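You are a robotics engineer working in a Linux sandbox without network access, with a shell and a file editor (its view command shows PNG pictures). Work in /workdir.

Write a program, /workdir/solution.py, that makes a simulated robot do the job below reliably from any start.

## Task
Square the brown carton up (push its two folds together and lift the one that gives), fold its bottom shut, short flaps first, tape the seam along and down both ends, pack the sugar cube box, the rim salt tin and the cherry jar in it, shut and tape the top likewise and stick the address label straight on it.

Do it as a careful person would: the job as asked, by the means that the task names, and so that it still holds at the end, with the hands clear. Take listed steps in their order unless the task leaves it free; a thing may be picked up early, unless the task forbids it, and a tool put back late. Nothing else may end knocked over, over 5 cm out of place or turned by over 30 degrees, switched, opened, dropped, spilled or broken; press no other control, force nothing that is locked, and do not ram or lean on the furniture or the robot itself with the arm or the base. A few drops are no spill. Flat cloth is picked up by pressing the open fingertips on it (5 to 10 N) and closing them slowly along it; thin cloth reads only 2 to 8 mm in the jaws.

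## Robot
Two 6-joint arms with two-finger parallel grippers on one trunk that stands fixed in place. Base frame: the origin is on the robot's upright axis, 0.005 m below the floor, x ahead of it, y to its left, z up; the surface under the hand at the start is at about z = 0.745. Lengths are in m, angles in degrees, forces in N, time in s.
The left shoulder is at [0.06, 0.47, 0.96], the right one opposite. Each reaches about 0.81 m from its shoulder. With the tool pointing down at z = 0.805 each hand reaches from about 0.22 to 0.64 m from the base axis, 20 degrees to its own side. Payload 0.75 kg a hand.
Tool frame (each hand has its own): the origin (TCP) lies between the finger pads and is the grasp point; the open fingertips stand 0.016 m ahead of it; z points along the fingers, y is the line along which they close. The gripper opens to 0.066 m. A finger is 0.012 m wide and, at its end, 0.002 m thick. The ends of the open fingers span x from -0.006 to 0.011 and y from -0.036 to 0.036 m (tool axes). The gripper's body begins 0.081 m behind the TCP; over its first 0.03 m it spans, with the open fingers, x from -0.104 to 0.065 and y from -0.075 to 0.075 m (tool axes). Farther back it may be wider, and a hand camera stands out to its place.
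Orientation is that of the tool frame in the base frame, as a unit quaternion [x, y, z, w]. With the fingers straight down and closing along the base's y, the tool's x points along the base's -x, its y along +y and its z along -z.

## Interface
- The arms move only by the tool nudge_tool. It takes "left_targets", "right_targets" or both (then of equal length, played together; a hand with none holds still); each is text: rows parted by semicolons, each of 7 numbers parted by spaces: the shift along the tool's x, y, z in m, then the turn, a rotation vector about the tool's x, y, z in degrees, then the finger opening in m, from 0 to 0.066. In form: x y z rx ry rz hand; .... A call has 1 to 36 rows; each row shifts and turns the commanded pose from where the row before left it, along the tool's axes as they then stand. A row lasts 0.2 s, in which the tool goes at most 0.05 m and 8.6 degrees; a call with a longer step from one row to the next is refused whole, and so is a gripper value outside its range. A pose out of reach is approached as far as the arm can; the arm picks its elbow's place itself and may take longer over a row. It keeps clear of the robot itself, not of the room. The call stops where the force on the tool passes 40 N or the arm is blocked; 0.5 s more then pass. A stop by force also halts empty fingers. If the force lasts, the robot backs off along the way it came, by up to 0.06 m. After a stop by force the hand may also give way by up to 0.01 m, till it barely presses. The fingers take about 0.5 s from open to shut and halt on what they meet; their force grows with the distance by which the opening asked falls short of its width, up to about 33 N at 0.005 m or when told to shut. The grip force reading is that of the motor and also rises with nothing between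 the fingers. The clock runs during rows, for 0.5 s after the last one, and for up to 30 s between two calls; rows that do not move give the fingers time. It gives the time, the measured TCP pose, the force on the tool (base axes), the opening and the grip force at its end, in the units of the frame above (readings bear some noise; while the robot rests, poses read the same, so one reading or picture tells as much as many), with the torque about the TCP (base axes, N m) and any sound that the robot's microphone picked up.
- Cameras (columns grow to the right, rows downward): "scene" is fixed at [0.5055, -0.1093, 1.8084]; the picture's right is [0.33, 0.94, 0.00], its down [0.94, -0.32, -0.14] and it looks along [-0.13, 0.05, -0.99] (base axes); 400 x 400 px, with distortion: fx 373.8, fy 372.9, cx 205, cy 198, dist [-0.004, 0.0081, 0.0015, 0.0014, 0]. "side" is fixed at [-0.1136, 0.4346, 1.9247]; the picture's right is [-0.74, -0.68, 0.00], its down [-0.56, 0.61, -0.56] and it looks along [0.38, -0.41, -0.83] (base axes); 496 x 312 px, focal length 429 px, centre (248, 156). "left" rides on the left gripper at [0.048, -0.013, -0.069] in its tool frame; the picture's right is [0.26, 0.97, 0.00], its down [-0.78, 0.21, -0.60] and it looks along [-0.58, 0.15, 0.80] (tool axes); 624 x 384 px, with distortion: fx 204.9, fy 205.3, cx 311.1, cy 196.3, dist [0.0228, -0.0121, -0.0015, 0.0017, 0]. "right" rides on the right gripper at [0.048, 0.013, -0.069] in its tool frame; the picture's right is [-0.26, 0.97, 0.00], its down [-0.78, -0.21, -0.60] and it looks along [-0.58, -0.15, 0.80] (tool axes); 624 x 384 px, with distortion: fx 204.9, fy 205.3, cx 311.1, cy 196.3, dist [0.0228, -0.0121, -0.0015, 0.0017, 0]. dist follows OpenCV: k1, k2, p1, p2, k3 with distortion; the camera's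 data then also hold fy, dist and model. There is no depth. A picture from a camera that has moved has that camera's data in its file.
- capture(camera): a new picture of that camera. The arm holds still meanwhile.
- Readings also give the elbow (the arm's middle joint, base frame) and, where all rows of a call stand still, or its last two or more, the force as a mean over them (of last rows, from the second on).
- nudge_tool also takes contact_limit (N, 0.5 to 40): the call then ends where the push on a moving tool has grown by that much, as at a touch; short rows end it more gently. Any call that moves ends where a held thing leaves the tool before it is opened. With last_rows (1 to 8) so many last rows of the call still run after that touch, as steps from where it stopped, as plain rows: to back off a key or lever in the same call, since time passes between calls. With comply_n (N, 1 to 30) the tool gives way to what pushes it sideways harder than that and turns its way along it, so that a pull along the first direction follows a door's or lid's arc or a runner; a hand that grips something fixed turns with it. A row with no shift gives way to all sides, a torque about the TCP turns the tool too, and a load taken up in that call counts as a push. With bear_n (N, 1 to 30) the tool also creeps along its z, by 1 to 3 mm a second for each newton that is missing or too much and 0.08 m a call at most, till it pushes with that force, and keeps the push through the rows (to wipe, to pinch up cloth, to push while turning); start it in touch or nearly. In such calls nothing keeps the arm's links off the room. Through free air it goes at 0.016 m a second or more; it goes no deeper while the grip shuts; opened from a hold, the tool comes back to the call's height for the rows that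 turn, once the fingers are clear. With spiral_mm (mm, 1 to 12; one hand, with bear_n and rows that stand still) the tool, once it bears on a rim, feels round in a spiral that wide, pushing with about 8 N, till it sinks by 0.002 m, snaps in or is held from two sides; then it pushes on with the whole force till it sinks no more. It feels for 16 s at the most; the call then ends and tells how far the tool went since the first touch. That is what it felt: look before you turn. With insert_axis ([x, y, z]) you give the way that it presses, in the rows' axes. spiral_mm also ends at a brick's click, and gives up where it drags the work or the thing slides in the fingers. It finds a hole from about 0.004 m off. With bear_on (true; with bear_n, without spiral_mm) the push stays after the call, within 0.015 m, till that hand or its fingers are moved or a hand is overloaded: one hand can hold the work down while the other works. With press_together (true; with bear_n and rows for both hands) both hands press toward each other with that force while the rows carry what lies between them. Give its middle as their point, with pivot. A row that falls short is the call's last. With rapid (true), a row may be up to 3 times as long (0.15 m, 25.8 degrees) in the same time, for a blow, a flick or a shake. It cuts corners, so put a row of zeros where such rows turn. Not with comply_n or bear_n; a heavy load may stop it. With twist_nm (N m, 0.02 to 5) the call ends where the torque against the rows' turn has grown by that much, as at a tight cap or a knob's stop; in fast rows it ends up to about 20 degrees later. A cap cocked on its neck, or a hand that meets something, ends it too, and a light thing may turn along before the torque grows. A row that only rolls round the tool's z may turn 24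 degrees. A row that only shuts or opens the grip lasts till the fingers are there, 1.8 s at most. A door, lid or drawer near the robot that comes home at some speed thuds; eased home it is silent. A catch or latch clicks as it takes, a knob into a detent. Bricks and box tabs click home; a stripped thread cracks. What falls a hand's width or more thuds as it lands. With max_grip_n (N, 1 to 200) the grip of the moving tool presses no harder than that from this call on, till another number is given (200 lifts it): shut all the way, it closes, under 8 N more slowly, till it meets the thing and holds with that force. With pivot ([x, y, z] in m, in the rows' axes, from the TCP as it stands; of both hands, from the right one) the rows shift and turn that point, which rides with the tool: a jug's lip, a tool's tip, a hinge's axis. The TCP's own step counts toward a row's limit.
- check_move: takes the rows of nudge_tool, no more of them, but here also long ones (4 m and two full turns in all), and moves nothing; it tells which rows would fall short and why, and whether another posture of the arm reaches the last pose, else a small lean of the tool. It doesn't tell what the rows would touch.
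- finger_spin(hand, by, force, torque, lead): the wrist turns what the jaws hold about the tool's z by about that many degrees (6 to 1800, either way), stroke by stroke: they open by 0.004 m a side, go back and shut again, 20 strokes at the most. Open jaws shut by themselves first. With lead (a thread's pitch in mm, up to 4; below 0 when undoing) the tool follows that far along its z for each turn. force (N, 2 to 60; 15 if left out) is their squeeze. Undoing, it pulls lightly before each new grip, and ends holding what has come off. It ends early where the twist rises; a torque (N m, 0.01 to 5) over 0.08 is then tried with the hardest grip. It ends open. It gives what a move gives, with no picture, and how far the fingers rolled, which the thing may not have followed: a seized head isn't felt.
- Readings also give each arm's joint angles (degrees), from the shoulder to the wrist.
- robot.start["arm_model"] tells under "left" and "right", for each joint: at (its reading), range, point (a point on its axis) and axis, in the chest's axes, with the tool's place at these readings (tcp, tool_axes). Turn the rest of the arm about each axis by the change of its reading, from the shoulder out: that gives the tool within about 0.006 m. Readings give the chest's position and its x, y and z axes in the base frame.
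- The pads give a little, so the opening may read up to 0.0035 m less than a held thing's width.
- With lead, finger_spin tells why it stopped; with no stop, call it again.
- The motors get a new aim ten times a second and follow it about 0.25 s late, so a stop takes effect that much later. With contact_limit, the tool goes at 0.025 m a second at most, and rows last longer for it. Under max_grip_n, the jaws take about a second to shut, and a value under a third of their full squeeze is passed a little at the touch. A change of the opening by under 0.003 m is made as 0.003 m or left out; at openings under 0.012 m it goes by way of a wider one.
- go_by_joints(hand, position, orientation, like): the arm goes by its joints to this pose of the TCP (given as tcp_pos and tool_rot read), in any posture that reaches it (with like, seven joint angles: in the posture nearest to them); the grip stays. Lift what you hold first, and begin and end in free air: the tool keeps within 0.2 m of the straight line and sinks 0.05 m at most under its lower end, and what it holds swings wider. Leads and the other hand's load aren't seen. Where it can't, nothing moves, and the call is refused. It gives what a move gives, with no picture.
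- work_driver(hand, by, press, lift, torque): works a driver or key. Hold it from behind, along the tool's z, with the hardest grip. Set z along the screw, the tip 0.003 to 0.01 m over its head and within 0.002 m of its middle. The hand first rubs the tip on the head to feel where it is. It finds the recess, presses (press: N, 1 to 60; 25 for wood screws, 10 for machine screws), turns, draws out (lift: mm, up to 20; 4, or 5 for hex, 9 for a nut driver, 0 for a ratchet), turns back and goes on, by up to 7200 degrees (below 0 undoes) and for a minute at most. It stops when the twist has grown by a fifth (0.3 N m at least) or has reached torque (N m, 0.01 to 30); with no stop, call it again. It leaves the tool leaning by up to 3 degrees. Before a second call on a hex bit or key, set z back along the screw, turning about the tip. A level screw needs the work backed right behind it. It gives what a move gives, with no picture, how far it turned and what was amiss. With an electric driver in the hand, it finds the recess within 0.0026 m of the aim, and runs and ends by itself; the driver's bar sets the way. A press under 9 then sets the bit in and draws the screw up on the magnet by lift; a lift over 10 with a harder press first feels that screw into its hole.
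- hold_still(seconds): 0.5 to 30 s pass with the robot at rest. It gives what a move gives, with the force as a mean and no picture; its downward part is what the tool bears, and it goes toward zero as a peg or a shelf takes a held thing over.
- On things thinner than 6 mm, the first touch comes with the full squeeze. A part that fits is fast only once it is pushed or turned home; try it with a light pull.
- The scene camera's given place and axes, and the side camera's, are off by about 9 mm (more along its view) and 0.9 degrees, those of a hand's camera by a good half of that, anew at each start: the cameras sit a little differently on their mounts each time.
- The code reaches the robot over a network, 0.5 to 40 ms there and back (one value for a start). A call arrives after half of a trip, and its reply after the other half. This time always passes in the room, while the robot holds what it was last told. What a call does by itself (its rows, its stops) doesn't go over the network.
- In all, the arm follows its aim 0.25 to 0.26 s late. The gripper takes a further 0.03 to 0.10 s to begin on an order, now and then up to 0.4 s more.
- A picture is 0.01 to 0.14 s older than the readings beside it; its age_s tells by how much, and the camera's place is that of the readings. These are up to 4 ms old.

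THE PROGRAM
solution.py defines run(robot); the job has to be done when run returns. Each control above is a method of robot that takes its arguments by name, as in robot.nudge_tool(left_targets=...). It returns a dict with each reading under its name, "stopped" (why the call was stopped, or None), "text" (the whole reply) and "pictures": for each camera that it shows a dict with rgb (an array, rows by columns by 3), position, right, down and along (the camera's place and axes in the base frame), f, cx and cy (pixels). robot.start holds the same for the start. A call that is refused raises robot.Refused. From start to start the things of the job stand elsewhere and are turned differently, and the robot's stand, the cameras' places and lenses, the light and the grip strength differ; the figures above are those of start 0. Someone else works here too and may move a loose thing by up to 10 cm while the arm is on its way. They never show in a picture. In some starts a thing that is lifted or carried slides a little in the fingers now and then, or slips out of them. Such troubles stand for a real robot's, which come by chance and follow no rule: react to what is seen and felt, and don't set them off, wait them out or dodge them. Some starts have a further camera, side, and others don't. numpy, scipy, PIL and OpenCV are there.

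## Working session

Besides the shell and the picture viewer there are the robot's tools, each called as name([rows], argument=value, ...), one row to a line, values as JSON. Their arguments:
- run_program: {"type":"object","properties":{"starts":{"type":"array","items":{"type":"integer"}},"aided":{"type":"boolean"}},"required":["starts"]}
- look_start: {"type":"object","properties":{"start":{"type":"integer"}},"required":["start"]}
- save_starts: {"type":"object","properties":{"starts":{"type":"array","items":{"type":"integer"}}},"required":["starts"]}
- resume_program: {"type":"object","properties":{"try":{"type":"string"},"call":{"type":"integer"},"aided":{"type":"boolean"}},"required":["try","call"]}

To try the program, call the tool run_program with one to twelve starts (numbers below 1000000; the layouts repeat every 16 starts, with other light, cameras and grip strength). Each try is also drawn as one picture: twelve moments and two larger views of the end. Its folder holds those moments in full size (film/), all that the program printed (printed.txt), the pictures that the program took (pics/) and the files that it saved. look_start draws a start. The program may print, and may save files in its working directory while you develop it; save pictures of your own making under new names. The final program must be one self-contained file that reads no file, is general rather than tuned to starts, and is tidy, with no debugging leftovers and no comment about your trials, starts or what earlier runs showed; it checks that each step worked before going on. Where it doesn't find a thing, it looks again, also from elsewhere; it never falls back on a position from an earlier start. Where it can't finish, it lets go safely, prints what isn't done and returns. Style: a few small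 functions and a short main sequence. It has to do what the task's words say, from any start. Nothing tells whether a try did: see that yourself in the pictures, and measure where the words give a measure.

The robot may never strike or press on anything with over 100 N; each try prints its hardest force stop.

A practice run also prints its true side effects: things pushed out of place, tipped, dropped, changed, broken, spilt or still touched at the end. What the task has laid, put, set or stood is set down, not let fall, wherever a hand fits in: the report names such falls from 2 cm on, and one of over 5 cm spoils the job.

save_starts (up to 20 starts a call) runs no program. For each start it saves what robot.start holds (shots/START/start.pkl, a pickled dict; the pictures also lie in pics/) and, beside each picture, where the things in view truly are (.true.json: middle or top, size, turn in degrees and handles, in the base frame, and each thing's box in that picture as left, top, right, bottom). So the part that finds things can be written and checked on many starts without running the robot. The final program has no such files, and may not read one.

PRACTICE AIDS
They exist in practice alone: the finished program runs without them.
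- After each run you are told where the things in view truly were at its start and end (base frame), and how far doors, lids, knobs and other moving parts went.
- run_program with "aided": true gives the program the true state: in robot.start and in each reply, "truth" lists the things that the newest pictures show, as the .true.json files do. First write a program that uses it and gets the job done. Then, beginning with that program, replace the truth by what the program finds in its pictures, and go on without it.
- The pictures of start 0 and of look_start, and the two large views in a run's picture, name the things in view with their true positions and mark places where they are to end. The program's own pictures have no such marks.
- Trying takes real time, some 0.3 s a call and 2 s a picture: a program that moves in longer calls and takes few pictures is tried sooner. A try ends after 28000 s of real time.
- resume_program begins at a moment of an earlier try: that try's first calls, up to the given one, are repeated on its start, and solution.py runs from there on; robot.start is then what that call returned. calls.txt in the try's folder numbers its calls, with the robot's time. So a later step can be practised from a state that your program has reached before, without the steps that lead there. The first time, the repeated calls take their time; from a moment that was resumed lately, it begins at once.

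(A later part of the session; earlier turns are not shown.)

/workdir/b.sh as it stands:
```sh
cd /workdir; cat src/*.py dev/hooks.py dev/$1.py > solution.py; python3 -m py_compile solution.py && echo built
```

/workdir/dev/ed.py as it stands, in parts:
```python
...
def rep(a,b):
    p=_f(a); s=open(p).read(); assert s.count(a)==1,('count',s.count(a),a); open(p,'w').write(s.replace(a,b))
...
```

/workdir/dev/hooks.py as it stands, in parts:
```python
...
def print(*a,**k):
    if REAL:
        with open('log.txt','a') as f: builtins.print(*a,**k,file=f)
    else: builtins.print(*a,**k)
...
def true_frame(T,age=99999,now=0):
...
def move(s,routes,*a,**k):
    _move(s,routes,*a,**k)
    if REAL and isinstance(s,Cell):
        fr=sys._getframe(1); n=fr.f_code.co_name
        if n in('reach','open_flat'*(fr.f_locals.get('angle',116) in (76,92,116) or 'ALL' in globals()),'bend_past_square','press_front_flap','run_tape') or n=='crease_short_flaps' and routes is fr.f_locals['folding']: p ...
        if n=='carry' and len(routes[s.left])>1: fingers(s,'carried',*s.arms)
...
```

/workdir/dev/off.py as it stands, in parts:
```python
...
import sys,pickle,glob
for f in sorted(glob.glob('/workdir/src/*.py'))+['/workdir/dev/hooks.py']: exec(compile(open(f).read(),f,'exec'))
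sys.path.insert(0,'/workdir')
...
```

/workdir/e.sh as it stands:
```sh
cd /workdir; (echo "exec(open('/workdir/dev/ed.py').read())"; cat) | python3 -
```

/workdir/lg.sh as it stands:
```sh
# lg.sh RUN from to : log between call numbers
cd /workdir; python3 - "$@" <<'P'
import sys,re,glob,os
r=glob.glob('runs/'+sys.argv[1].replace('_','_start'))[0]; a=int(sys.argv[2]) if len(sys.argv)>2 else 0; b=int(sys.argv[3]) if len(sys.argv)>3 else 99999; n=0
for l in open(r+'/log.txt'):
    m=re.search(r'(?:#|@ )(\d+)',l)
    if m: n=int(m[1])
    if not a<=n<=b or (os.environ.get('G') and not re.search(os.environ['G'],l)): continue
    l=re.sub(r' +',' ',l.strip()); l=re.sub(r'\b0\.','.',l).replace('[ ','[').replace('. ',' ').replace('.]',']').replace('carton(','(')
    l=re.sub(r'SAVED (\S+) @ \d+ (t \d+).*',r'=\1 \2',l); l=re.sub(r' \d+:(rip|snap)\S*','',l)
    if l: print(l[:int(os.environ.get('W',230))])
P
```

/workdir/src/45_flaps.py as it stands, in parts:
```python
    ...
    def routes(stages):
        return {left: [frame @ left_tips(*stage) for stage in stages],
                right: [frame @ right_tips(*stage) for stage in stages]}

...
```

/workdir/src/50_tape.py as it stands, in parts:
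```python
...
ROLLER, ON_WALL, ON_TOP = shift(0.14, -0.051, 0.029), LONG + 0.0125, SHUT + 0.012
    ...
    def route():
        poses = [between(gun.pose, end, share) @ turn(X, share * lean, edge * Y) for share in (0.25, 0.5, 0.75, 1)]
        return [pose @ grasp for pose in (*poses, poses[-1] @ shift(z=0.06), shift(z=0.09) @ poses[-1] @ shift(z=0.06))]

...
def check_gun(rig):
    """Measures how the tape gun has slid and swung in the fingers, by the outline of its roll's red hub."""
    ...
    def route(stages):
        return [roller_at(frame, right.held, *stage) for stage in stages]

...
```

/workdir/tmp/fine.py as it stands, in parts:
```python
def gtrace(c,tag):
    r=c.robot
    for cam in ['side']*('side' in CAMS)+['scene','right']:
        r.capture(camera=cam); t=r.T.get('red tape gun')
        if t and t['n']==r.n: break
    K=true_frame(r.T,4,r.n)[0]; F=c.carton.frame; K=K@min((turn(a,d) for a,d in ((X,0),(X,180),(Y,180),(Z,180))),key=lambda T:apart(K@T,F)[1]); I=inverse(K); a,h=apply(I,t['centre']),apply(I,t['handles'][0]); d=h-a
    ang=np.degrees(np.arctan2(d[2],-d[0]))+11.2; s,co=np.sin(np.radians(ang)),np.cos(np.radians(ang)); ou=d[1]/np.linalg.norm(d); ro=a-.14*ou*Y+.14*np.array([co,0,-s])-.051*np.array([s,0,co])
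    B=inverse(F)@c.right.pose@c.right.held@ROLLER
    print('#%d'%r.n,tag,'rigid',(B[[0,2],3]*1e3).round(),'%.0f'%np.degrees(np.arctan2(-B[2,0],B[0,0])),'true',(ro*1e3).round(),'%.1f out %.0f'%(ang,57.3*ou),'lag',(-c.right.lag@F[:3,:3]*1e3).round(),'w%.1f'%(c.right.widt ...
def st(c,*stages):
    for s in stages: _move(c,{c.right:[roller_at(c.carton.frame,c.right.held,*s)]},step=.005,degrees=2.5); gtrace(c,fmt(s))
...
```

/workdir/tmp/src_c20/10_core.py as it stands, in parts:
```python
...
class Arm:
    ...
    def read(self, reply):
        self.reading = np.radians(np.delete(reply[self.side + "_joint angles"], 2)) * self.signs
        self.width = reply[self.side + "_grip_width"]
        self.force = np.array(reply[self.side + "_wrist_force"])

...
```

```bash
cd /workdir && W=200 sh lg.sh 151_288 0 2000 | tail -40
```

```text
spot gun .97 (.385 -.609 10) [2 6] 1
#338 gun believed [4 - 24] -14.4 true [2 -5 26] in -.7 out -14.9 w 21.8
#345 gun believed [4 - 24] -14.4 true [1 1 32] in -.4 out -15.3 w 21.8
#349 [.16 .12 100] rigid [159 120] 100 true [155 3 124] 100.4 out -1 lag [-1 -1 ] w21.8
#351 [.155 .012 118] rigid [154 12] 118 true [150 5 16] 118.1 out -1 lag [-2 -2 1] w21.8
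#353 [.137 .012 118] rigid [138 7] 118 true [135 1 12] 118.1 out 0 lag [ -2 -4] w21.8
#355 [.137 .012 118 -4.5] rigid [126 18] 122 true [134 8 11] 117.0 out -2 lag [6 -4 -] w23.1 RIP
#357 [.137 .03 118 -4.5] rigid [126 38] 122 true [135 7 31] 116.8 out -2 lag [6 -4 1] w23.1 RIP
#359 [.137 .048 118 -4.5] rigid [125 54] 122 true [134 7 46] 117.1 out -2 lag [6 -5 -1] w23.1 RIP
#361 [.137 .0705 110 -3] rigid [120 73] 115 true [117 5 73] 114.5 out -1 lag [1 - -6] w21.8
#363 [.095 .0705 84 0 -6] rigid [100 70] 82 true [94 -1 71] 82.9 out -1 lag [-1 -3 13] w21.8 RIP
#365 [.06 .0705 80 0 -6] rigid [65 70] 78 true [61 -4 70] 78.9 out -0 lag [ -3 11] w21.8 RIP,
#368 gun believed [6 - 26] -11.2 true [4 2 32] in -1.0 out -11.6 w 21.8
#375 [0 .0705 80 0 -6] rigid [7 69] 79 true [3 -6 71] 79.1 out -1 lag [2 -3 10] w21.8 RIP
#377 [-.06 .0705 80 0 -6] rigid [-52 69] 79 true [-58 -7 71] 79.5 out -2 lag [3 -4 11] w21.8 RIP,
#379 [-.1 .0705 80 0 -6] rigid [-93 68] 79 true [-97 -8 71] 79.3 out -1 lag [2 -1 10] w21.8 RIP
#381 [-.122 .0705 80 0 -6] rigid [-116 67] 79 true [-122 -8 71] 79.7 out -0 lag [1 1 9] w21.8 RIP
=first381 t 655
#384 gun believed [6 - 27] -8.5 true [3 3 32] in -1.1 out -9.3 w 21.8
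#386 [-.122 .0705 78] rigid [-125 75] 78 true [-130 -4 77] 78.9 out -2 lag [-2 1 5] w21.8
#389 gun believed [6 - 27] -8.5 true [3 4 32] in -.7 out -9.0 w 21.8
#391 [-.13 .0705 45] rigid [-130 68] 45 true [-136 -9 67] 46.4 out -2 lag [- -2 -3] w21.8
#393 [-.141 .064 25] rigid [-142 61] 26 true [-147 -11 59] 27.0 out -2 lag [- -2 -2] w21.8
#396 gun believed [6 - 27] -8.6 true [8 4 30] in -1.5 out -8.7 w 21.8
#398 [-.142 .04 22] rigid [-141 39] 22 true [-146 -12 37] 23.4 out -2 lag [1 -3 -1] w21.8
#400 [-.137 .04 22 4.5] rigid [-129 46] 19 true [-138 -17 36] 23.3 out -0 lag [-5 -3 -] w22.4 RIP
#402 [-.137 .025 22 4.5] rigid [-128 31] 19 true [-139 -21 18] 24.5 out 0 lag [-4 -4 -] w22.8
#404 [-.137 .01 22 4.5] rigid [-128 15] 19 true [-140 -21 3] 24.1 out 0 lag [-4 -4 -1] w22.8 RIP
#407 gun believed [5 - 32] -5.2 true [8 1 31] in -4.7 out -6.1 w 22.8
#409 [-.142 .01 22] rigid [-141 7] 22 true [-151 -9 -2] 25.8 out -2 lag [ -4 -4] w22.8
#412 gun believed [5 - 32] -5.0 true [8 1 32] in -4.3 out -5.6 w 22.8
=second412 t 680
```

```bash
cd /workdir && sh e.sh <<'E'
rep('''    along = [(-0.122, ON_TOP, 80, 0, -6), (-0.122, ON_TOP, 78), (-0.13, ON_TOP, 45), (-0.141, 0.064, 25),
             (-0.142, 0.04, 22), (-ON_WALL, 0.04, 22, 4.5), (-ON_WALL, low, 22, 4.5)]
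''','''    along = [(0.05, ON_TOP, 80, 0, -6), (-0.122, ON_TOP, 80, 0, -6)]
    down = [(-0.122, ON_TOP, 78), (-0.13, ON_TOP, 45), (-0.141, 0.064, 25), (-0.142, 0.04, 22),
            (-ON_WALL, 0.04, 22, 4.5), (-ON_WALL, low, 22, 4.5)]
''')
rep("route(onto + up + along + cut)","route(onto + up + along + down + cut)")
rep('''    rig.move({right: route(along)}, step=0.005, degrees=2.5)
''','''    for stages in (along, down):
        check_gun(rig)
        rig.move({right: route(stages)}, step=0.005, degrees=2.5)
''')
rep('''        if n=='carry' and len(routes[s.left])>1''','''        if n=='run_tape' and s.right in routes and k.get('degrees')==2.5: gtrace(s,'roller')
        if n=='carry' and len(routes[s.left])>1''')
rep("print('#%d gun'%r.n,tag,","print('#%d gun'%r.n,tag,'hits',max(EDGES[-4:]),")
E
python3 - <<'P'
s=open('/workdir/tmp/fine.py').read()
g=s[:s.index('def st(')].replace("(B[[0,2],3]*1e3)","(B[:3,3]*1e3)").replace("K=true_frame(r.T,4,r.n)[0]; F","K=true_frame(r.T,4,r.n)[0]\n    if K is None or not t: return\n    F").replace("'w%.1f'%(c.right.width*1e3),","'w%.1f elbow %.0f'%(c.right.width*1e3,np.degrees(c.right.goal[2])),")
open('/workdir/dev/hooks.py','a').write(g+'''EDGES=[0]; _edges=fit_edges
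def fit_edges(*a): o=_edges(*a); EDGES.append(int(o[1])); return o
''')
P
cat tmp/p.py par.sh po.sh; (time sh par.sh tmp/p.py > tmp/o.txt) 2>&1 | tail -3; sh po.sh -1
```

```text
exec(open('dev/off.py').read())
_lg=Cell.let_go
def lg(s,*a): print('!RETRY',end='; '); _lg(s,*a)
Cell.let_go=lg
for k in map(int,sys.argv[1:]):
    c=dry(k); print('\n==',k,end=' '); t0=time.time()
    try:
        for _,*fs in JOB:
            for f in fs: attempt(c,f)
        print('OK %d'%(time.time()-t0))
    except Failed as e: print('FAIL',e,[x.name for x in traceback.extract_tb(e.__traceback__)][1:])
cd /workdir; P=$1; shift; L=${@:-0 1 2 3 4 5 6 7 8 9 10 11 12 13 14 15 23 25 31 33 41 58}; rm -f tmp/o_*.txt; echo $L | tr ' ' '\n' | xargs -P2 -I{} sh -c "python3 $P {} > tmp/o_{}.txt 2>&1"; for k in $L; do cat tmp/o_$k.txt; done
cd /workdir; grep -v "^$" tmp/o.txt | python3 -c "
import sys,re
for blk in sys.stdin.read().split('== ')[1:]:
    k=blk.split()[0]; out=[]
    for it in re.split(r'[;\n]',blk[len(k):]):
        it=it.strip(); m=[int(x) for x in re.findall(r'=(-?\d+)',it)]; t=re.findall(r' (\d+)s ',it)
        if (m and min(m)<${1:-6}) or it.startswith(('FAIL','NO','OK','!')) or 'drag' in it or 'Error' in it or (t and int(t[0])>25): out.append(re.sub(r'\b0\.','.',it)[:130])
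    print(k,'; '.join(out))"
Still running in the background as job /tmp/bash_jobs.1000/b49e7f83ba50 (pid 563).
```

```bash
cd /workdir && sh po.sh -1; sh b.sh rr
```

```text
0 NO move_it_away [(.300 .030 90)] move_good=-6 remove=-2; NO move_it_away [(.300 .030 90)] move_good=-6 remove=-2; NO move_it_away [(.300 .030 90)] move_good=-6 remove=-2; OK 60
1 remove 0s [drag_good box(.223 .058 -87) (.300 .030 -90) 0 270 83]; OK 52
2 OK 19
3 OK 53
4 NO move_it_away [(.300 .030 90)] remove=-14 move_good=-13 tin/box=0; OK 44
5 OK 22
6 OK 65
7 NO move_it_away [(.300 .030 90)] table=-21 move_good=-15; NO move_it_away [(.300 .030 90)] table=-21 move_good=-15; NO move_it_away [(.300 .030 90)] table=-21 move_good=-15; OK 33
8 remove 0s [drag_good box(.275 .048 111) (.270 .090 90) 0 90 90]; OK 53
9 OK 40
10 ?work_on_the_carton 28s [(.320 -.255 -82) 1] crease_short_flaps=7 roll_over=7; NO move_it_away [(.300 .030 90)] move_good=-3 tin/box=0 remove=0; remove 0s [drag_good box(.253 .182 -98) (.300 .060 -90) 0 90 90] base/r15=9; OK 105
11 OK 28
12 OK 23
13 NO move_it_away [(.300 .030 90)] move_good=-31 remove=-14 carton/box=-8; NO move_it_away [(.300 .030 0)] move_good=-14 remove=-9 box/box=0 carton/box=9; NO move_it_away [(.300 .030 0)] move_good=-11 remove=-6 box/box=-3; OK 63
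14 ?stand_it_up 89s no; remove 0s [drag_good box(.240 .155 -91) (.270 .120 -90) 0 90 90] base/r15=9; OK 134
15 NO move_it_away [(.300 .030 90)] move_good=-14 remove=-2; NO move_it_away [(.300 .030 90)] move_good=-14 remove=-2; remove 0s [drag_good box(.459 .177 112) (.300 .090 90) 0 270 83]; OK 39
23 OK 45
25 OK 31
31 ?stand_it_up 90s no; NO move_it_away [(.300 .030 90)] table=-28 move_good=-15 remove=-14; NO move_it_away [(.300 .030 90)] table=-28 move_good=-15 remove=-14; NO move_it_away [(.300 .030 90)] table=-28 move_good=-15; remove 0s [drag_good box(.557 .156 112) (.360 .030 90) 0 270 83]; OK 125
33 OK 22
41 !ARMS ('run_tape', 134) 6; !ARMS ('run_tape', 135) 9; OK 30
58 OK 57
built
```

run_program(starts=[307,308,309,310,311,312,314,315,317,319,320,321], aided=true)

```text
start 307: the program ran to its end; ended at 1534 s after 820 calls; force stops 0; side effects: none; picture: runs/152_start307/film.png
truly, at the start (base frame, m): brown carton middle [0.374, -0.162, 0.74], turned -68.0 degrees; sugar cube box middle [0.329, 0.063, 0.755], turned 62.0 degrees; brown carton inside top [0.328, -0.18, 0.827], turned -68.0 degrees; rim salt tin middle [0.456, 0.11, 0.755], turned 39.0 degrees; cherry jar middle [0.566, 0.242, 0.768], turned 96.0 degrees; address label middle [0.573, 0.068, 0.813], turned -73.0 degrees; brown carton left wall middle [0.361, -0.129, 0.747], turned to 2.0 degrees (shut 90.0, open 0.0); brown carton left bottom flap middle [0.273, -0.164, 0.747], turned to 0.0 degrees (shut 90.0, open 0.0); brown carton front bottom flap middle [0.282, -0.198, 0.74], turned to 0.0 degrees (shut 90.0, open 0.0); brown carton left top flap middle [0.449, -0.094, 0.747], turned to 0.0 degrees (shut 90.0, open 0.0); brown carton front top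 flap middle [0.466, -0.125, 0.74], turned to 0.0 degrees (shut 90.0, open 0.0); brown carton back wall middle [0.437, -0.319, 0.75], turned to 178.0 degrees (shut 90.0, open 0.0); brown carton back bottom flap middle [0.345, -0.356, 0.75], turned to 0.0 degrees (shut 90.0, open 0.0); brown carton back top flap middle [0.529, -0.283, 0.75], turned to 0.0 degrees (shut 90.0, open 0.0); label feeder middle [0.597, 0.076, 0.776], turned -73.0 degrees
truly, at the end (base frame, m): brown carton middle [0.46, -0.15, 0.795], turned -53.0 degrees; address label middle [0.415, -0.167, 0.853], turned -143.0 degrees; brown carton right top flap middle [0.437, -0.262, 0.847], turned to 89.9 degrees (shut 90.0, open 0.0); brown carton back top flap middle [0.352, -0.224, 0.851], turned to 90.1 degrees (shut 90.0, open 0.0); brown carton right wall middle [0.462, -0.298, 0.796], turned to 91.8 degrees (shut 90.0, open 0.0); red tape gun middle [0.484, -0.552, 0.767], turned -13.0 degrees; brown carton front top flap middle [0.425, -0.176, 0.851], turned to 90.2 degrees (shut 90.0, open 0.0); brown carton back wall middle [0.317, -0.25, 0.796], turned to 88.2 degrees (shut 90.0, open 0.0)
truly, parts that move: brown carton left wall turns from 90 (shut) to 0 (open) degrees: 2 at the start, 2 to 135 on the way, 91.8 at the end; brown carton left bottom flap turns from 90 (shut) to 0 (open) degrees: 0 at the start, 0 to 105 on the way, 89.7 at the end; brown carton front bottom flap turns from 90 (shut) to 0 (open) degrees: 0 at the start, 0 to 90.3 on the way, 90 at the end; brown carton left top flap turns from 90 (shut) to 0 (open) degrees: 0 at the start, 0 to 104 on the way, 89.9 at the end; brown carton front top flap turns from 90 (shut) to 0 (open) degrees: 0 at the start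, 0 to 90.3 on the way, 90.2 at the end; brown carton back wall turns from 90 (shut) to 0 (open) degrees: 178 at the start, 45 to 178 on the way, 88.2 at the end; brown carton back bottom flap turns from 90 (shut) to 0 (open) degrees: 0 at the start, 0 to 90.3 on the way, 90 at the end; brown carton back top flap turns from 90 (shut) to 0 (open) degrees: 0 at the start, 0 to 90.3 on the way, 90.1 at the end

start 308: the program ran to its end; ended at 1405 s after 799 calls; force stops 0; side effects: none; picture: runs/152_start308/film.png
truly, at the start (base frame, m): brown carton middle [0.401, -0.137, 0.738], turned -88.0 degrees; sugar cube box middle [0.337, 0.19, 0.753], turned 133.0 degrees; brown carton inside top [0.352, -0.138, 0.825], turned -88.0 degrees; rim salt tin middle [0.296, 0.061, 0.753], turned 123.0 degrees; cherry jar middle [0.429, 0.044, 0.766], turned 159.0 degrees; address label middle [0.541, 0.134, 0.811], turned -113.0 degrees; brown carton back wall middle [0.406, -0.307, 0.748], turned to 178.0 degrees (shut 90.0, open 0.0); brown carton back bottom flap middle [0.308, -0.31, 0.748], turned to 0.0 degrees (shut 90.0, open 0.0); brown carton front bottom flap middle [0.303, -0.14, 0.738], turned to 0.0 degrees (shut 90.0, open 0.0); brown carton left wall middle [0.4, -0.102, 0.745], turned to 2.0 degrees (shut 90.0, open 0.0); brown carton left bottom flap middle [0.305, -0.105, 0.745], turned to 0.0 degrees (shut 90.0, open 0.0); label feeder middle [0.565, 0.124, 0.774], turned -113.0 degrees; brown carton right wall middle [0.407, -0.342, 0.741], turned to 2.0 degrees (shut 90.0, open 0.0); brown carton right bottom flap middle [0.312, -0.345, 0.741], turned to -0.0 degrees (shut 90.0, open 0.0); brown carton back top flap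 middle [0.505, -0.304, 0.748], turned to 0.0 degrees (shut 90.0, open 0.0); brown carton front top flap middle [0.5, -0.134, 0.738], turned to 0.0 degrees (shut 90.0, open 0.0)
truly, at the end (base frame, m): brown carton middle [0.463, -0.145, 0.793], turned -51.0 degrees; address label middle [0.417, -0.158, 0.851], turned -139.0 degrees; brown carton back top flap middle [0.358, -0.222, 0.849], turned to 90.1 degrees (shut 90.0, open 0.0); brown carton right top flap middle [0.445, -0.257, 0.845], turned to 89.9 degrees (shut 90.0, open 0.0); brown carton back wall middle [0.325, -0.25, 0.793], turned to 88.1 degrees (shut 90.0, open 0.0)
truly, parts that move: brown carton back wall turns from 90 (shut) to 0 (open) degrees: 178 at the start, 45 to 178 on the way, 88.1 at the end; brown carton back bottom flap turns from 90 (shut) to 0 (open) degrees: 0 at the start, -0.3 to 90.3 on the way, 90.1 at the end; brown carton front bottom flap turns from 90 (shut) to 0 (open) degrees: 0 at the start, 0 to 90.3 on the way, 90 at the end; brown carton left wall turns from 90 (shut) to 0 (open) degrees: 2 at the start, 2 to 135 on the way, 91.9 at the end; brown carton left bottom flap turns from 90 (shut) to 0 (open) degrees: 0 at the start, 0 to 109.6 on the way, 89.8 at the end; brown carton right wall turns from 90 (shut) to 0 (open) degrees: 2 at the start, 2 to 135 on the way, 91.9 at the end; brown carton right bottom flap turns from 90 (shut) to 0 (open) degrees: -0 at the start, -0 to 109.9 on the way, 89.7 at the end; brown carton back top flap turns from 90 (shut) to 0 (open) degrees: 0 at the start, 0 to 90.3 on the way, 90.1 at the end

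start 309: the program ran to its end; ended at 1405 s after 772 calls; force stops 0; side effects: none; picture: runs/152_start309/film.png
truly, at the start (base frame, m): brown carton middle [0.467, -0.124, 0.749], turned -89.0 degrees; sugar cube box middle [0.27, 0.085, 0.764], turned -69.0 degrees; brown carton inside top [0.417, -0.125, 0.836], turned -89.0 degrees; rim salt tin middle [0.419, 0.281, 0.764], turned 88.0 degrees; cherry jar middle [0.318, 0.27, 0.777], turned -63.0 degrees; address label middle [0.547, 0.171, 0.822], turned -69.0 degrees; brown carton left bottom flap middle [0.371, -0.091, 0.756], turned to 0.0 degrees (shut 90.0, open 0.0); brown carton front bottom flap middle [0.368, -0.126, 0.749], turned to 0.0 degrees (shut 90.0, open 0.0); brown carton left wall middle [0.466, -0.088, 0.756], turned to 2.0 degrees (shut 90.0, open 0.0); brown carton back bottom flap middle [0.372, -0.296, 0.759], turned to 0.0 degrees (shut 90.0, open 0.0); brown carton left top flap middle [0.561, -0.086, 0.756], turned to 0.0 degrees (shut 90.0, open 0.0); brown carton front top flap middle [0.565, -0.121, 0.749], turned to 0.0 degrees (shut 90.0, open 0.0); brown carton back wall middle [0.47, -0.293, 0.759], turned to 178.0 degrees (shut 90.0, open 0.0); brown carton right bottom flap middle [0.376, -0.331, 0.752], turned to -0.0 degrees (shut 90.0, open 0.0); brown carton right wall middle [0.471, -0.329, 0.752], turned to 2.0 degrees (shut 90.0, open 0.0); label feeder middle [0.572, 0.18, 0.785], turned -69.0 degrees
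truly, at the end (base frame, m): brown carton middle [0.492, -0.116, 0.805], turned -46.0 degrees; address label middle [0.449, -0.134, 0.862], turned -135.0 degrees; brown carton right top flap middle [0.483, -0.229, 0.857], turned to 89.9 degrees (shut 90.0, open 0.0); brown carton right wall middle [0.511, -0.262, 0.805], turned to 91.9 degrees (shut 90.0, open 0.0); brown carton back top flap middle [0.394, -0.201, 0.86], turned to 90.1 degrees (shut 90.0, open 0.0); brown carton front top flap middle [0.461, -0.146, 0.86], turned to 90.2 degrees (shut 90.0, open 0.0); red tape gun middle [0.643, -0.526, 0.776], turned 29.0 degrees; leaflet middle [0.747, -0.156, 0.88], turned -86.0 degrees; brown carton back wall middle [0.362, -0.231, 0.805], turned to 88.1 degrees (shut 90.0, open 0.0)
truly, parts that move: brown carton left bottom flap turns from 90 (shut) to 0 (open) degrees: 0 at the start, 0 to 110.3 on the way, 89.8 at the end; brown carton front bottom flap turns from 90 (shut) to 0 (open) degrees: 0 at the start, 0 to 90.3 on the way, 90 at the end; brown carton left wall turns from 90 (shut) to 0 (open) degrees: 2 at the start, 2 to 135 on the way, 91.9 at the end; brown carton back bottom flap turns from 90 (shut) to 0 (open) degrees: 0 at the start, 0 to 90.3 on the way, 90 at the end; brown carton left top flap turns from 90 (shut) to 0 (open) degrees: 0 at the start, 0 to 104.6 on the way, 89.9 at the end; brown carton front top flap turns from 90 (shut) to 0 (open) degrees: 0 at the start, -0.4 to 90.3 on the way, 90.2 at the end; brown carton back wall turns from 90 (shut) to 0 (open) degrees: 178 at the start, 45 to 178 on the way, 88.1 at the end; brown carton right bottom flap turns from 90 (shut) to 0 (open) degrees: -0 at the start, -0 to 106.5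 on the way, 89.7 at the end

start 310: the program ran to its end; ended at 2418 s after 1364 calls; force stops 5, the hardest at 47 N; side effects: none; picture: runs/152_start310/film.png
truly, at the start (base frame, m): brown carton middle [0.332, -0.089, 0.751], turned -99.0 degrees; sugar cube box middle [0.272, 0.153, 0.767], turned -134.0 degrees; brown carton inside top [0.283, -0.082, 0.838], turned -99.0 degrees; rim salt tin middle [0.368, 0.335, 0.767], turned 2.0 degrees; cherry jar middle [0.362, 0.087, 0.78], turned 25.0 degrees; address label middle [0.496, 0.127, 0.825], turned -114.0 degrees; brown carton left bottom flap middle [0.244, -0.04, 0.758], turned to 0.0 degrees (shut 90.0, open 0.0); brown carton front bottom flap middle [0.235, -0.074, 0.751], turned to 0.0 degrees (shut 90.0, open 0.0); brown carton left wall middle [0.338, -0.055, 0.758], turned to 2.0 degrees (shut 90.0, open 0.0); brown carton back bottom flap middle [0.209, -0.242, 0.761], turned to 0.0 degrees (shut 90.0, open 0.0); brown carton back wall middle [0.306, -0.257, 0.761], turned to 178.0 degrees (shut 90.0, open 0.0); brown carton left top flap middle [0.431, -0.069, 0.758], turned to 0.0 degrees (shut 90.0, open 0.0); brown carton front top flap middle [0.43, -0.104, 0.751], turned to 0.0 degrees (shut 90.0, open 0.0); label feeder middle [0.519, 0.116, 0.787], turned -114.0 degrees; brown carton right wall middle [0.301, -0.292, 0.754], turned to 2.0 degrees (shut 90.0, open 0.0); brown carton back top flap middle [0.404, -0.272, 0.761], turned to 0.0 degrees (shut 90.0, open 0.0)
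truly, at the end (base frame, m): brown carton middle [0.46, -0.189, 0.807], turned -60.0 degrees; address label middle [0.496, 0.127, 0.825], turned -114.0 degrees; brown carton right top flap middle [0.425, -0.298, 0.859], turned to 90.0 degrees (shut 90.0, open 0.0); brown carton back top flap middle [0.345, -0.25, 0.863], turned to 90.1 degrees (shut 90.0, open 0.0); brown carton back wall middle [0.307, -0.272, 0.807], turned to 88.2 degrees (shut 90.0, open 0.0); brown carton right wall middle [0.445, -0.336, 0.807], turned to 91.8 degrees (shut 90.0, open 0.0); brown carton front top flap middle [0.423, -0.211, 0.863], turned to 90.3 degrees (shut 90.0, open 0.0); brown carton left top flap middle [0.343, -0.164, 0.859], turned to 90.0 degrees (shut 90.0, open 0.0)
truly, parts that move: brown carton left bottom flap turns from 90 (shut) to 0 (open) degrees: 0 at the start, 0 to 110.4 on the way, 89.7 at the end; brown carton front bottom flap turns from 90 (shut) to 0 (open) degrees: 0 at the start, 0 to 90.3 on the way, 90 at the end; brown carton left wall turns from 90 (shut) to 0 (open) degrees: 2 at the start, 2 to 135 on the way, 91.8 at the end; brown carton back bottom flap turns from 90 (shut) to 0 (open) degrees: 0 at the start, 0 to 90.3 on the way, 90 at the end; brown carton back wall turns from 90 (shut) to 0 (open) degrees: 178 at the start, 45 to 178 on the way, 88.2 at the end; brown carton left top flap turns from 90 (shut) to 0 (open) degrees: 0 at the start, 0 to 108 on the way, 90 at the end; brown carton front top flap turns from 90 (shut) to 0 (open) degrees: 0 at the start, 0 to 90.3 on the way, 90.3 at the end; brown carton right wall turns from 90 (shut) to 0 (open) degrees: 2 at the start, 2 to 135 on the way, 91.8 at the end

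start 311: the program ran to its end; ended at 1591 s after 853 calls; force stops 0; side effects: none; picture: runs/152_start311/film.png
truly, at the start (base frame, m): brown carton middle [0.26, -0.151, 0.738], turned -95.0 degrees; sugar cube box middle [0.336, 0.034, 0.753], turned 32.0 degrees; brown carton inside top [0.211, -0.146, 0.825], turned -95.0 degrees; rim salt tin middle [0.329, 0.149, 0.753], turned 20.0 degrees; cherry jar middle [0.441, -0.05, 0.766], turned -137.0 degrees; address label middle [0.537, 0.08, 0.811], turned -132.0 degrees; label feeder middle [0.556, 0.062, 0.774], turned -132.0 degrees; brown carton left wall middle [0.264, -0.116, 0.745], turned to 2.0 degrees (shut 90.0, open 0.0); brown carton left top flap middle [0.358, -0.125, 0.745], turned to 0.0 degrees (shut 90.0, open 0.0); brown carton left bottom flap middle [0.169, -0.107, 0.745], turned to 0.0 degrees (shut 90.0, open 0.0); brown carton front bottom flap middle [0.162, -0.142, 0.738], turned to 0.0 degrees (shut 90.0, open 0.0); brown carton front top flap middle [0.359, -0.16, 0.738], turned to 0.0 degrees (shut 90.0, open 0.0); brown carton back wall middle [0.244, -0.32, 0.748], turned to 178.0 degrees (shut 90.0, open 0.0); brown carton back bottom flap middle [0.146, -0.311, 0.748], turned to 0.0 degrees (shut 90.0, open 0.0); brown carton back top flap middle [0.343, -0.329, 0.748], turned to 0.0 degrees (shut 90.0, open 0.0)
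truly, at the end (base frame, m): brown carton middle [0.464, -0.153, 0.794], turned -55.0 degrees; address label middle [0.422, -0.168, 0.851], turned -144.0 degrees; brown carton right top flap middle [0.438, -0.264, 0.845], turned to 89.9 degrees (shut 90.0, open 0.0); brown carton back top flap middle [0.355, -0.224, 0.849], turned to 90.1 degrees (shut 90.0, open 0.0); brown carton right wall middle [0.462, -0.3, 0.794], turned to 91.7 degrees (shut 90.0, open 0.0); brown carton back wall middle [0.32, -0.248, 0.794], turned to 88.3 degrees (shut 90.0, open 0.0); brown carton front top flap middle [0.429, -0.178, 0.849], turned to 90.1 degrees (shut 90.0, open 0.0)
truly, parts that move: brown carton left wall turns from 90 (shut) to 0 (open) degrees: 2 at the start, 2 to 135 on the way, 91.7 at the end; brown carton left top flap turns from 90 (shut) to 0 (open) degrees: 0 at the start, 0 to 102.6 on the way, 89.9 at the end; brown carton left bottom flap turns from 90 (shut) to 0 (open) degrees: 0 at the start, 0 to 107.2 on the way, 89.8 at the end; brown carton front bottom flap turns from 90 (shut) to 0 (open) degrees: 0 at the start, 0 to 90.3 on the way, 90 at the end; brown carton front top flap turns from 90 (shut) to 0 (open) degrees: 0 at the start, -0.2 to 90.3 on the way, 90.1 at the end; brown carton back wall turns from 90 (shut) to 0 (open) degrees: 178 at the start, 45 to 178 on the way, 88.3 at the end; brown carton back bottom flap turns from 90 (shut) to 0 (open) degrees: 0 at the start, 0 to 90.3 on the way, 90 at the end; brown carton back top flap turns from 90 (shut) to 0 (open) degrees: 0 at the start, 0 to 90.3 on the way, 90.1 at the end

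start 312: the program ran to its end; ended at 1318 s after 652 calls; force stops 0; side effects: none; picture: runs/152_start312/film.png
truly, at the start (base frame, m): brown carton middle [0.444, -0.218, 0.739], turned -76.0 degrees; sugar cube box middle [0.275, 0.048, 0.754], turned 111.0 degrees; brown carton inside top [0.396, -0.23, 0.826], turned -76.0 degrees; rim salt tin middle [0.368, 0.016, 0.754], turned 179.0 degrees; cherry jar middle [0.333, 0.169, 0.767], turned -142.0 degrees; address label middle [0.481, 0.074, 0.812], turned -76.0 degrees; label feeder middle [0.506, 0.08, 0.775], turned -76.0 degrees; brown carton front bottom flap middle [0.348, -0.242, 0.739], turned to 0.0 degrees (shut 90.0, open 0.0); brown carton left bottom flap middle [0.344, -0.207, 0.746], turned to 0.0 degrees (shut 90.0, open 0.0); brown carton back bottom flap middle [0.389, -0.407, 0.749], turned to 0.0 degrees (shut 90.0, open 0.0); brown carton left wall middle [0.436, -0.184, 0.746], turned to 2.0 degrees (shut 90.0, open 0.0); brown carton back wall middle [0.485, -0.383, 0.749], turned to 178.0 degrees (shut 90.0, open 0.0); brown carton right bottom flap middle [0.401, -0.44, 0.742], turned to -0.0 degrees (shut 90.0, open 0.0); brown carton left top flap middle [0.528, -0.161, 0.746], turned to 0.0 degrees (shut 90.0, open 0.0); brown carton front top flap middle [0.54, -0.195, 0.739], turned to 0.0 degrees (shut 90.0, open 0.0); brown carton back top flap middle [0.581, -0.359, 0.749], turned to 0.0 degrees (shut 90.0, open 0.0)
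truly, at the end (base frame, m): brown carton middle [0.469, -0.248, 0.795], turned -82.0 degrees; sugar cube box middle [0.386, -0.264, 0.761], turned -82.0 degrees; brown carton inside top [0.383, -0.261, 0.745], turned -82.0 degrees; rim salt tin middle [0.411, 0.074, 0.754], turned -179.0 degrees; cherry jar middle [0.396, -0.347, 0.775], turned 75.0 degrees; address label middle [0.481, 0.074, 0.812], turned -76.0 degrees; brown carton right top flap middle [0.4, -0.378, 0.89], turned to -0.0 degrees (shut 90.0, open 0.0); brown carton back top flap middle [0.297, -0.267, 0.894], turned to 0.9 degrees (shut 90.0, open 0.0); brown carton front top flap middle [0.469, -0.248, 0.894], turned to 0.5 degrees (shut 90.0, open 0.0); brown carton right wall middle [0.4, -0.378, 0.795], turned to 92.0 degrees (shut 90.0, open 0.0); brown carton back wall middle [0.296, -0.267, 0.795], turned to 88.0 degrees (shut 90.0, open 0.0); brown carton left top flap middle [0.365, -0.137, 0.89], turned to 0.0 degrees (shut 90.0, open 0.0)
truly, parts that move: brown carton front bottom flap turns from 90 (shut) to 0 (open) degrees: 0 at the start, -0.1 to 90.3 on the way, 90.1 at the end; brown carton left bottom flap turns from 90 (shut) to 0 (open) degrees: 0 at the start, 0 to 108.5 on the way, 89.8 at the end; brown carton back bottom flap turns from 90 (shut) to 0 (open) degrees: 0 at the start, -0.1 to 90.3 on the way, 90.1 at the end; brown carton left wall turns from 90 (shut) to 0 (open) degrees: 2 at the start, 2 to 135 on the way, 92 at the end; brown carton back wall turns from 90 (shut) to 0 (open) degrees: 178 at the start, 45 to 178 on the way, 88 at the end; brown carton right bottom flap turns from 90 (shut) to 0 (open) degrees: -0 at the start, -0 to 107.6 on the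 way, 89.8 at the end; brown carton left top flap turns from 90 (shut) to 0 (open) degrees: 0 at the start, 0 to 0 on the way, 0 at the end; brown carton front top flap turns from 90 (shut) to 0 (open) degrees: 0 at the start, 0 to 2.1 on the way, 0.5 at the end

start 314: the program ran to its end; ended at 1609 s after 895 calls; force stops 0; side effects: none; picture: runs/152_start314/film.png
truly, at the start (base frame, m): brown carton middle [0.347, -0.19, 0.743], turned -73.0 degrees; sugar cube box middle [0.305, 0.133, 0.758], turned -98.0 degrees; brown carton inside top [0.299, -0.205, 0.829], turned -73.0 degrees; rim salt tin middle [0.331, 0.02, 0.758], turned -123.0 degrees; cherry jar middle [0.392, 0.211, 0.771], turned -133.0 degrees; address label middle [0.485, 0.03, 0.816], turned -85.0 degrees; label feeder middle [0.511, 0.032, 0.778], turned -85.0 degrees; brown carton left wall middle [0.336, -0.157, 0.75], turned to 2.0 degrees (shut 90.0, open 0.0); brown carton left bottom flap middle [0.245, -0.185, 0.75], turned to 0.0 degrees (shut 90.0, open 0.0); brown carton front bottom flap middle [0.252, -0.22, 0.743], turned to 0.0 degrees (shut 90.0, open 0.0); brown carton left top flap middle [0.427, -0.129, 0.75], turned to 0.0 degrees (shut 90.0, open 0.0); brown carton front top flap middle [0.441, -0.161, 0.743], turned to 0.0 degrees (shut 90.0, open 0.0); brown carton back wall middle [0.397, -0.353, 0.753], turned to 178.0 degrees (shut 90.0, open 0.0); brown carton back bottom flap middle [0.303, -0.382, 0.753], turned to 0.0 degrees (shut 90.0, open 0.0); brown carton back top flap middle [0.491, -0.323, 0.753], turned to 0.0 degrees (shut 90.0, open 0.0); brown carton right wall middle [0.408, -0.386, 0.746], turned to 2.0 degrees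 (shut 90.0, open 0.0)
truly, at the end (base frame, m): brown carton middle [0.497, -0.117, 0.798], turned -45.0 degrees; address label middle [0.449, -0.137, 0.856], turned -135.0 degrees; brown carton back top flap middle [0.4, -0.205, 0.854], turned to 90.1 degrees (shut 90.0, open 0.0); brown carton right top flap middle [0.49, -0.231, 0.85], turned to 89.9 degrees (shut 90.0, open 0.0); brown carton back wall middle [0.37, -0.236, 0.798], turned to 88.2 degrees (shut 90.0, open 0.0)
truly, parts that move: brown carton left wall turns from 90 (shut) to 0 (open) degrees: 2 at the start, 2 to 135 on the way, 91.8 at the end; brown carton left bottom flap turns from 90 (shut) to 0 (open) degrees: 0 at the start, 0 to 106.8 on the way, 89.8 at the end; brown carton front bottom flap turns from 90 (shut) to 0 (open) degrees: 0 at the start, 0 to 90.3 on the way, 90 at the end; brown carton left top flap turns from 90 (shut) to 0 (open) degrees: 0 at the start, 0 to 107 on the way, 89.9 at the end; brown carton front top flap turns from 90 (shut) to 0 (open) degrees: 0 at the start, 0 to 90.3 on the way, 90.1 at the end; brown carton back wall turns from 90 (shut) to 0 (open) degrees: 178 at the start, 45 to 178 on the way, 88.2 at the end; brown carton back bottom flap turns from 90 (shut) to 0 (open) degrees: 0 at the start, 0 to 90.3 on the way, 90.1 at the end; brown carton back top flap turns from 90 (shut) to 0 (open) degrees: 0 at the start, -0.2 to 90.3 on the way, 90.1 at the end

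start 315: the program ran to its end; ended at 1560 s after 862 calls; force stops 0; side effects: none; picture: runs/152_start315/film.png
truly, at the start (base frame, m): brown carton middle [0.422, -0.202, 0.742], turned -115.0 degrees; sugar cube box middle [0.411, 0.032, 0.757], turned 36.0 degrees; brown carton inside top [0.378, -0.18, 0.829], turned -115.0 degrees; rim salt tin middle [0.476, 0.147, 0.757], turned 161.0 degrees; cherry jar middle [0.373, 0.179, 0.77], turned -94.0 degrees; address label middle [0.576, 0.119, 0.816], turned -118.0 degrees; brown carton left bottom flap middle [0.352, -0.129, 0.749], turned to 0.0 degrees (shut 90.0, open 0.0); brown carton front bottom flap middle [0.333, -0.159, 0.742], turned to 0.0 degrees (shut 90.0, open 0.0); brown carton left wall middle [0.437, -0.17, 0.749], turned to 2.0 degrees (shut 90.0, open 0.0); brown carton back bottom flap middle [0.26, -0.312, 0.752], turned to 0.0 degrees (shut 90.0, open 0.0); brown carton back wall middle [0.349, -0.355, 0.752], turned to 178.0 degrees (shut 90.0, open 0.0); brown carton right bottom flap middle [0.248, -0.346, 0.745], turned to -0.0 degrees (shut 90.0, open 0.0); brown carton left top flap middle [0.523, -0.211, 0.749], turned to 0.0 degrees (shut 90.0, open 0.0); brown carton front top flap middle [0.511, -0.244, 0.742], turned to 0.0 degrees (shut 90.0, open 0.0); brown carton right wall middle [0.334, -0.387, 0.745], turned to 2.0 degrees (shut 90.0, open 0.0); brown carton back top flap middle [0.438, -0.398, 0.752], turned to 0.0 degrees (shut 90.0, open 0.0)
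truly, at the end (base frame, m): brown carton middle [0.457, -0.151, 0.798], turned -53.0 degrees; address label middle [0.41, -0.166, 0.855], turned -142.0 degrees; brown carton right top flap middle [0.435, -0.263, 0.85], turned to 89.9 degrees (shut 90.0, open 0.0); brown carton back top flap middle [0.35, -0.225, 0.854], turned to 90.1 degrees (shut 90.0, open 0.0); red tape gun middle [0.321, -0.635, 0.769], turned 2.0 degrees; brown carton right wall middle [0.459, -0.299, 0.798], turned to 91.8 degrees (shut 90.0, open 0.0); brown carton back wall middle [0.315, -0.251, 0.798], turned to 88.2 degrees (shut 90.0, open 0.0); brown carton front top flap middle [0.423, -0.177, 0.853], turned to 90.2 degrees (shut 90.0, open 0.0)
truly, parts that move: brown carton left bottom flap turns from 90 (shut) to 0 (open) degrees: 0 at the start, 0 to 106.8 on the way, 89.8 at the end; brown carton front bottom flap turns from 90 (shut) to 0 (open) degrees: 0 at the start, 0 to 90.3 on the way, 90 at the end; brown carton left wall turns from 90 (shut) to 0 (open) degrees: 2 at the start, 2 to 135 on the way, 91.8 at the end; brown carton back bottom flap turns from 90 (shut) to 0 (open) degrees: 0 at the start, 0 to 90.3 on the way, 90 at the end; brown carton back wall turns from 90 (shut) to 0 (open) degrees: 178 at the start, 45 to 178 on the way, 88.2 at the end; brown carton right bottom flap turns from 90 (shut) to 0 (open) degrees: -0 at the start, -0 to 106 on the way, 89.7 at the end; brown carton left top flap turns from 90 (shut) to 0 (open) degrees: 0 at the start, 0 to 105 on the way, 89.9 at the end; brown carton front top flap turns from 90 (shut) to 0 (open) degrees: 0 at the start, -0.4 to 90.3 on the way, 90.2 at the end

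start 317: the program ran to its end; ended at 1916 s after 1070 calls; force stops 0; side effects: none; picture: runs/152_start317/film.png
truly, at the start (base frame, m): brown carton middle [0.393, -0.155, 0.744], turned -94.0 degrees; sugar cube box middle [0.305, 0.096, 0.759], turned -94.0 degrees; brown carton inside top [0.344, -0.152, 0.831], turned -94.0 degrees; rim salt tin middle [0.392, 0.019, 0.759], turned 4.0 degrees; cherry jar middle [0.341, 0.19, 0.772], turned -159.0 degrees; address label middle [0.516, 0.112, 0.817], turned -94.0 degrees; brown carton left bottom flap middle [0.301, -0.114, 0.751], turned to 0.0 degrees (shut 90.0, open 0.0); brown carton front bottom flap middle [0.295, -0.148, 0.744], turned to 0.0 degrees (shut 90.0, open 0.0); brown carton left wall middle [0.395, -0.12, 0.751], turned to 2.0 degrees (shut 90.0, open 0.0); label feeder middle [0.542, 0.111, 0.78], turned -94.0 degrees; brown carton back bottom flap middle [0.283, -0.318, 0.754], turned to 0.0 degrees (shut 90.0, open 0.0); brown carton left top flap middle [0.49, -0.126, 0.751], turned to 0.0 degrees (shut 90.0, open 0.0); brown carton back wall middle [0.382, -0.325, 0.754], turned to 178.0 degrees (shut 90.0, open 0.0); brown carton front top flap middle [0.492, -0.162, 0.744], turned to 0.0 degrees (shut 90.0, open 0.0); brown carton back top flap middle [0.48, -0.331, 0.754], turned to 0.0 degrees (shut 90.0, open 0.0)
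truly, at the end (base frame, m): brown carton middle [0.481, -0.151, 0.8], turned -53.0 degrees; address label middle [0.441, -0.163, 0.857], turned -141.0 degrees; brown carton right top flap middle [0.459, -0.263, 0.851], turned to 89.9 degrees (shut 90.0, open 0.0); brown carton back top flap middle [0.374, -0.226, 0.855], turned to 90.1 degrees (shut 90.0, open 0.0); red tape gun middle [0.386, -0.591, 0.771], turned 4.0 degrees; brown carton right wall middle [0.484, -0.298, 0.8], turned to 91.5 degrees (shut 90.0, open 0.0); brown carton back wall middle [0.34, -0.252, 0.8], turned to 88.5 degrees (shut 90.0, open 0.0); brown carton front top flap middle [0.447, -0.177, 0.855], turned to 90.2 degrees (shut 90.0, open 0.0)
truly, parts that move: brown carton left bottom flap turns from 90 (shut) to 0 (open) degrees: 0 at the start, 0 to 104.2 on the way, 89.7 at the end; brown carton front bottom flap turns from 90 (shut) to 0 (open) degrees: 0 at the start, -0.2 to 90.3 on the way, 90 at the end; brown carton left wall turns from 90 (shut) to 0 (open) degrees: 2 at the start, 2 to 135 on the way, 91.5 at the end; brown carton back bottom flap turns from 90 (shut) to 0 (open) degrees: 0 at the start, -0.4 to 90.3 on the way, 90 at the end; brown carton left top flap turns from 90 (shut) to 0 (open) degrees: 0 at the start, 0 to 108.5 on the way, 89.9 at the end; brown carton back wall turns from 90 (shut) to 0 (open) degrees: 178 at the start, 45 to 178 on the way, 88.5 at the end; brown carton front top flap turns from 90 (shut) to 0 (open) degrees: 0 at the start, -0.7 to 90.3 on the way, 90.2 at the end; brown carton back top flap turns from 90 (shut) to 0 (open) degrees: 0 at the start, -0.4 to 90.3 on the way, 90.1 at the end

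start 319: the program ran to its end; ended at 1530 s after 851 calls; force stops 0; side effects: none; picture: runs/152_start319/film.png
truly, at the start (base frame, m): brown carton middle [0.3, -0.109, 0.741], turned -97.0 degrees; sugar cube box middle [0.459, 0.177, 0.756], turned 112.0 degrees; brown carton inside top [0.251, -0.103, 0.827], turned -97.0 degrees; rim salt tin middle [0.473, 0.035, 0.756], turned -62.0 degrees; cherry jar middle [0.317, 0.14, 0.769], turned 146.0 degrees; address label middle [0.563, 0.171, 0.814], turned -109.0 degrees; label feeder middle [0.588, 0.162, 0.776], turned -109.0 degrees; brown carton left wall middle [0.305, -0.074, 0.748], turned to 2.0 degrees (shut 90.0, open 0.0); brown carton left top flap middle [0.399, -0.086, 0.748], turned to 0.0 degrees (shut 90.0, open 0.0); brown carton front top flap middle [0.398, -0.121, 0.741], turned to 0.0 degrees (shut 90.0, open 0.0); brown carton left bottom flap middle [0.21, -0.063, 0.748], turned to 0.0 degrees (shut 90.0, open 0.0); brown carton back wall middle [0.28, -0.278, 0.751], turned to 178.0 degrees (shut 90.0, open 0.0); brown carton front bottom flap middle [0.202, -0.097, 0.741], turned to 0.0 degrees (shut 90.0, open 0.0); brown carton back top flap middle [0.378, -0.29, 0.751], turned to 0.0 degrees (shut 90.0, open 0.0); brown carton back bottom flap middle [0.182, -0.266, 0.751], turned to 0.0 degrees (shut 90.0, open 0.0); brown carton right wall middle [0.275, -0.313, 0.744], turned to 2.0 degrees (shut 90.0, open 0.0)
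truly, at the end (base frame, m): brown carton middle [0.464, -0.153, 0.796], turned -54.0 degrees; address label middle [0.418, -0.166, 0.854], turned -143.0 degrees; brown carton back top flap middle [0.355, -0.225, 0.852], turned to 90.1 degrees (shut 90.0, open 0.0); brown carton right top flap middle [0.44, -0.265, 0.848], turned to 89.9 degrees (shut 90.0, open 0.0); red tape gun middle [0.355, -0.517, 0.768], turned -7.0 degrees; brown carton back wall middle [0.321, -0.251, 0.796], turned to 88.1 degrees (shut 90.0, open 0.0); brown carton right wall middle [0.464, -0.301, 0.796], turned to 91.9 degrees (shut 90.0, open 0.0); brown carton front top flap middle [0.429, -0.179, 0.852], turned to 90.2 degrees (shut 90.0, open 0.0)
truly, parts that move: brown carton left wall turns from 90 (shut) to 0 (open) degrees: 2 at the start, 2 to 135 on the way, 91.9 at the end; brown carton left top flap turns from 90 (shut) to 0 (open) degrees: 0 at the start, 0 to 104.8 on the way, 89.9 at the end; brown carton front top flap turns from 90 (shut) to 0 (open) degrees: 0 at the start, -0.6 to 90.3 on the way, 90.2 at the end; brown carton left bottom flap turns from 90 (shut) to 0 (open) degrees: 0 at the start, 0 to 103.3 on the way, 89.7 at the end; brown carton back wall turns from 90 (shut) to 0 (open) degrees: 178 at the start, 45 to 178 on the way, 88.1 at the end; brown carton front bottom flap turns from 90 (shut) to 0 (open) degrees: 0 at the start, 0 to 90.3 on the way, 90 at the end; brown carton back top flap turns from 90 (shut) to 0 (open) degrees: 0 at the start, -0.1 to 90.3 on the way, 90.1 at the end; brown carton back bottom flap turns from 90 (shut) to 0 (open) degrees: 0 at the start, 0 to 90.3 on the way, 90 at the end

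start 320: the program ran to its end; ended at 1472 s after 717 calls; force stops 0; side effects: none; picture: runs/152_start320/film.png
truly, at the start (base frame, m): brown carton middle [0.407, -0.194, 0.744], turned -92.0 degrees; sugar cube box middle [0.505, -0.037, 0.759], turned -11.0 degrees; brown carton inside top [0.357, -0.192, 0.83], turned -92.0 degrees; rim salt tin middle [0.382, 0.242, 0.759], turned -99.0 degrees; cherry jar middle [0.388, -0.016, 0.772], turned -57.0 degrees; address label middle [0.491, 0.121, 0.817], turned -92.0 degrees; brown carton back wall middle [0.4, -0.364, 0.754], turned to 178.0 degrees (shut 90.0, open 0.0); brown carton back top flap middle [0.498, -0.368, 0.754], turned to 0.0 degrees (shut 90.0, open 0.0); brown carton back bottom flap middle [0.301, -0.36, 0.754], turned to 0.0 degrees (shut 90.0, open 0.0); brown carton front top flap middle [0.506, -0.198, 0.744], turned to 0.0 degrees (shut 90.0, open 0.0); brown carton left wall middle [0.408, -0.159, 0.751], turned to 2.0 degrees (shut 90.0, open 0.0); brown carton left top flap middle [0.503, -0.163, 0.751], turned to 0.0 degrees (shut 90.0, open 0.0); brown carton front bottom flap middle [0.308, -0.19, 0.744], turned to 0.0 degrees (shut 90.0, open 0.0); brown carton left bottom flap middle [0.314, -0.155, 0.751], turned to 0.0 degrees (shut 90.0, open 0.0); leaflet middle [0.752, -0.249, 0.875], turned -92.0 degrees; label feeder middle [0.517, 0.12, 0.779], turned -92.0 degrees
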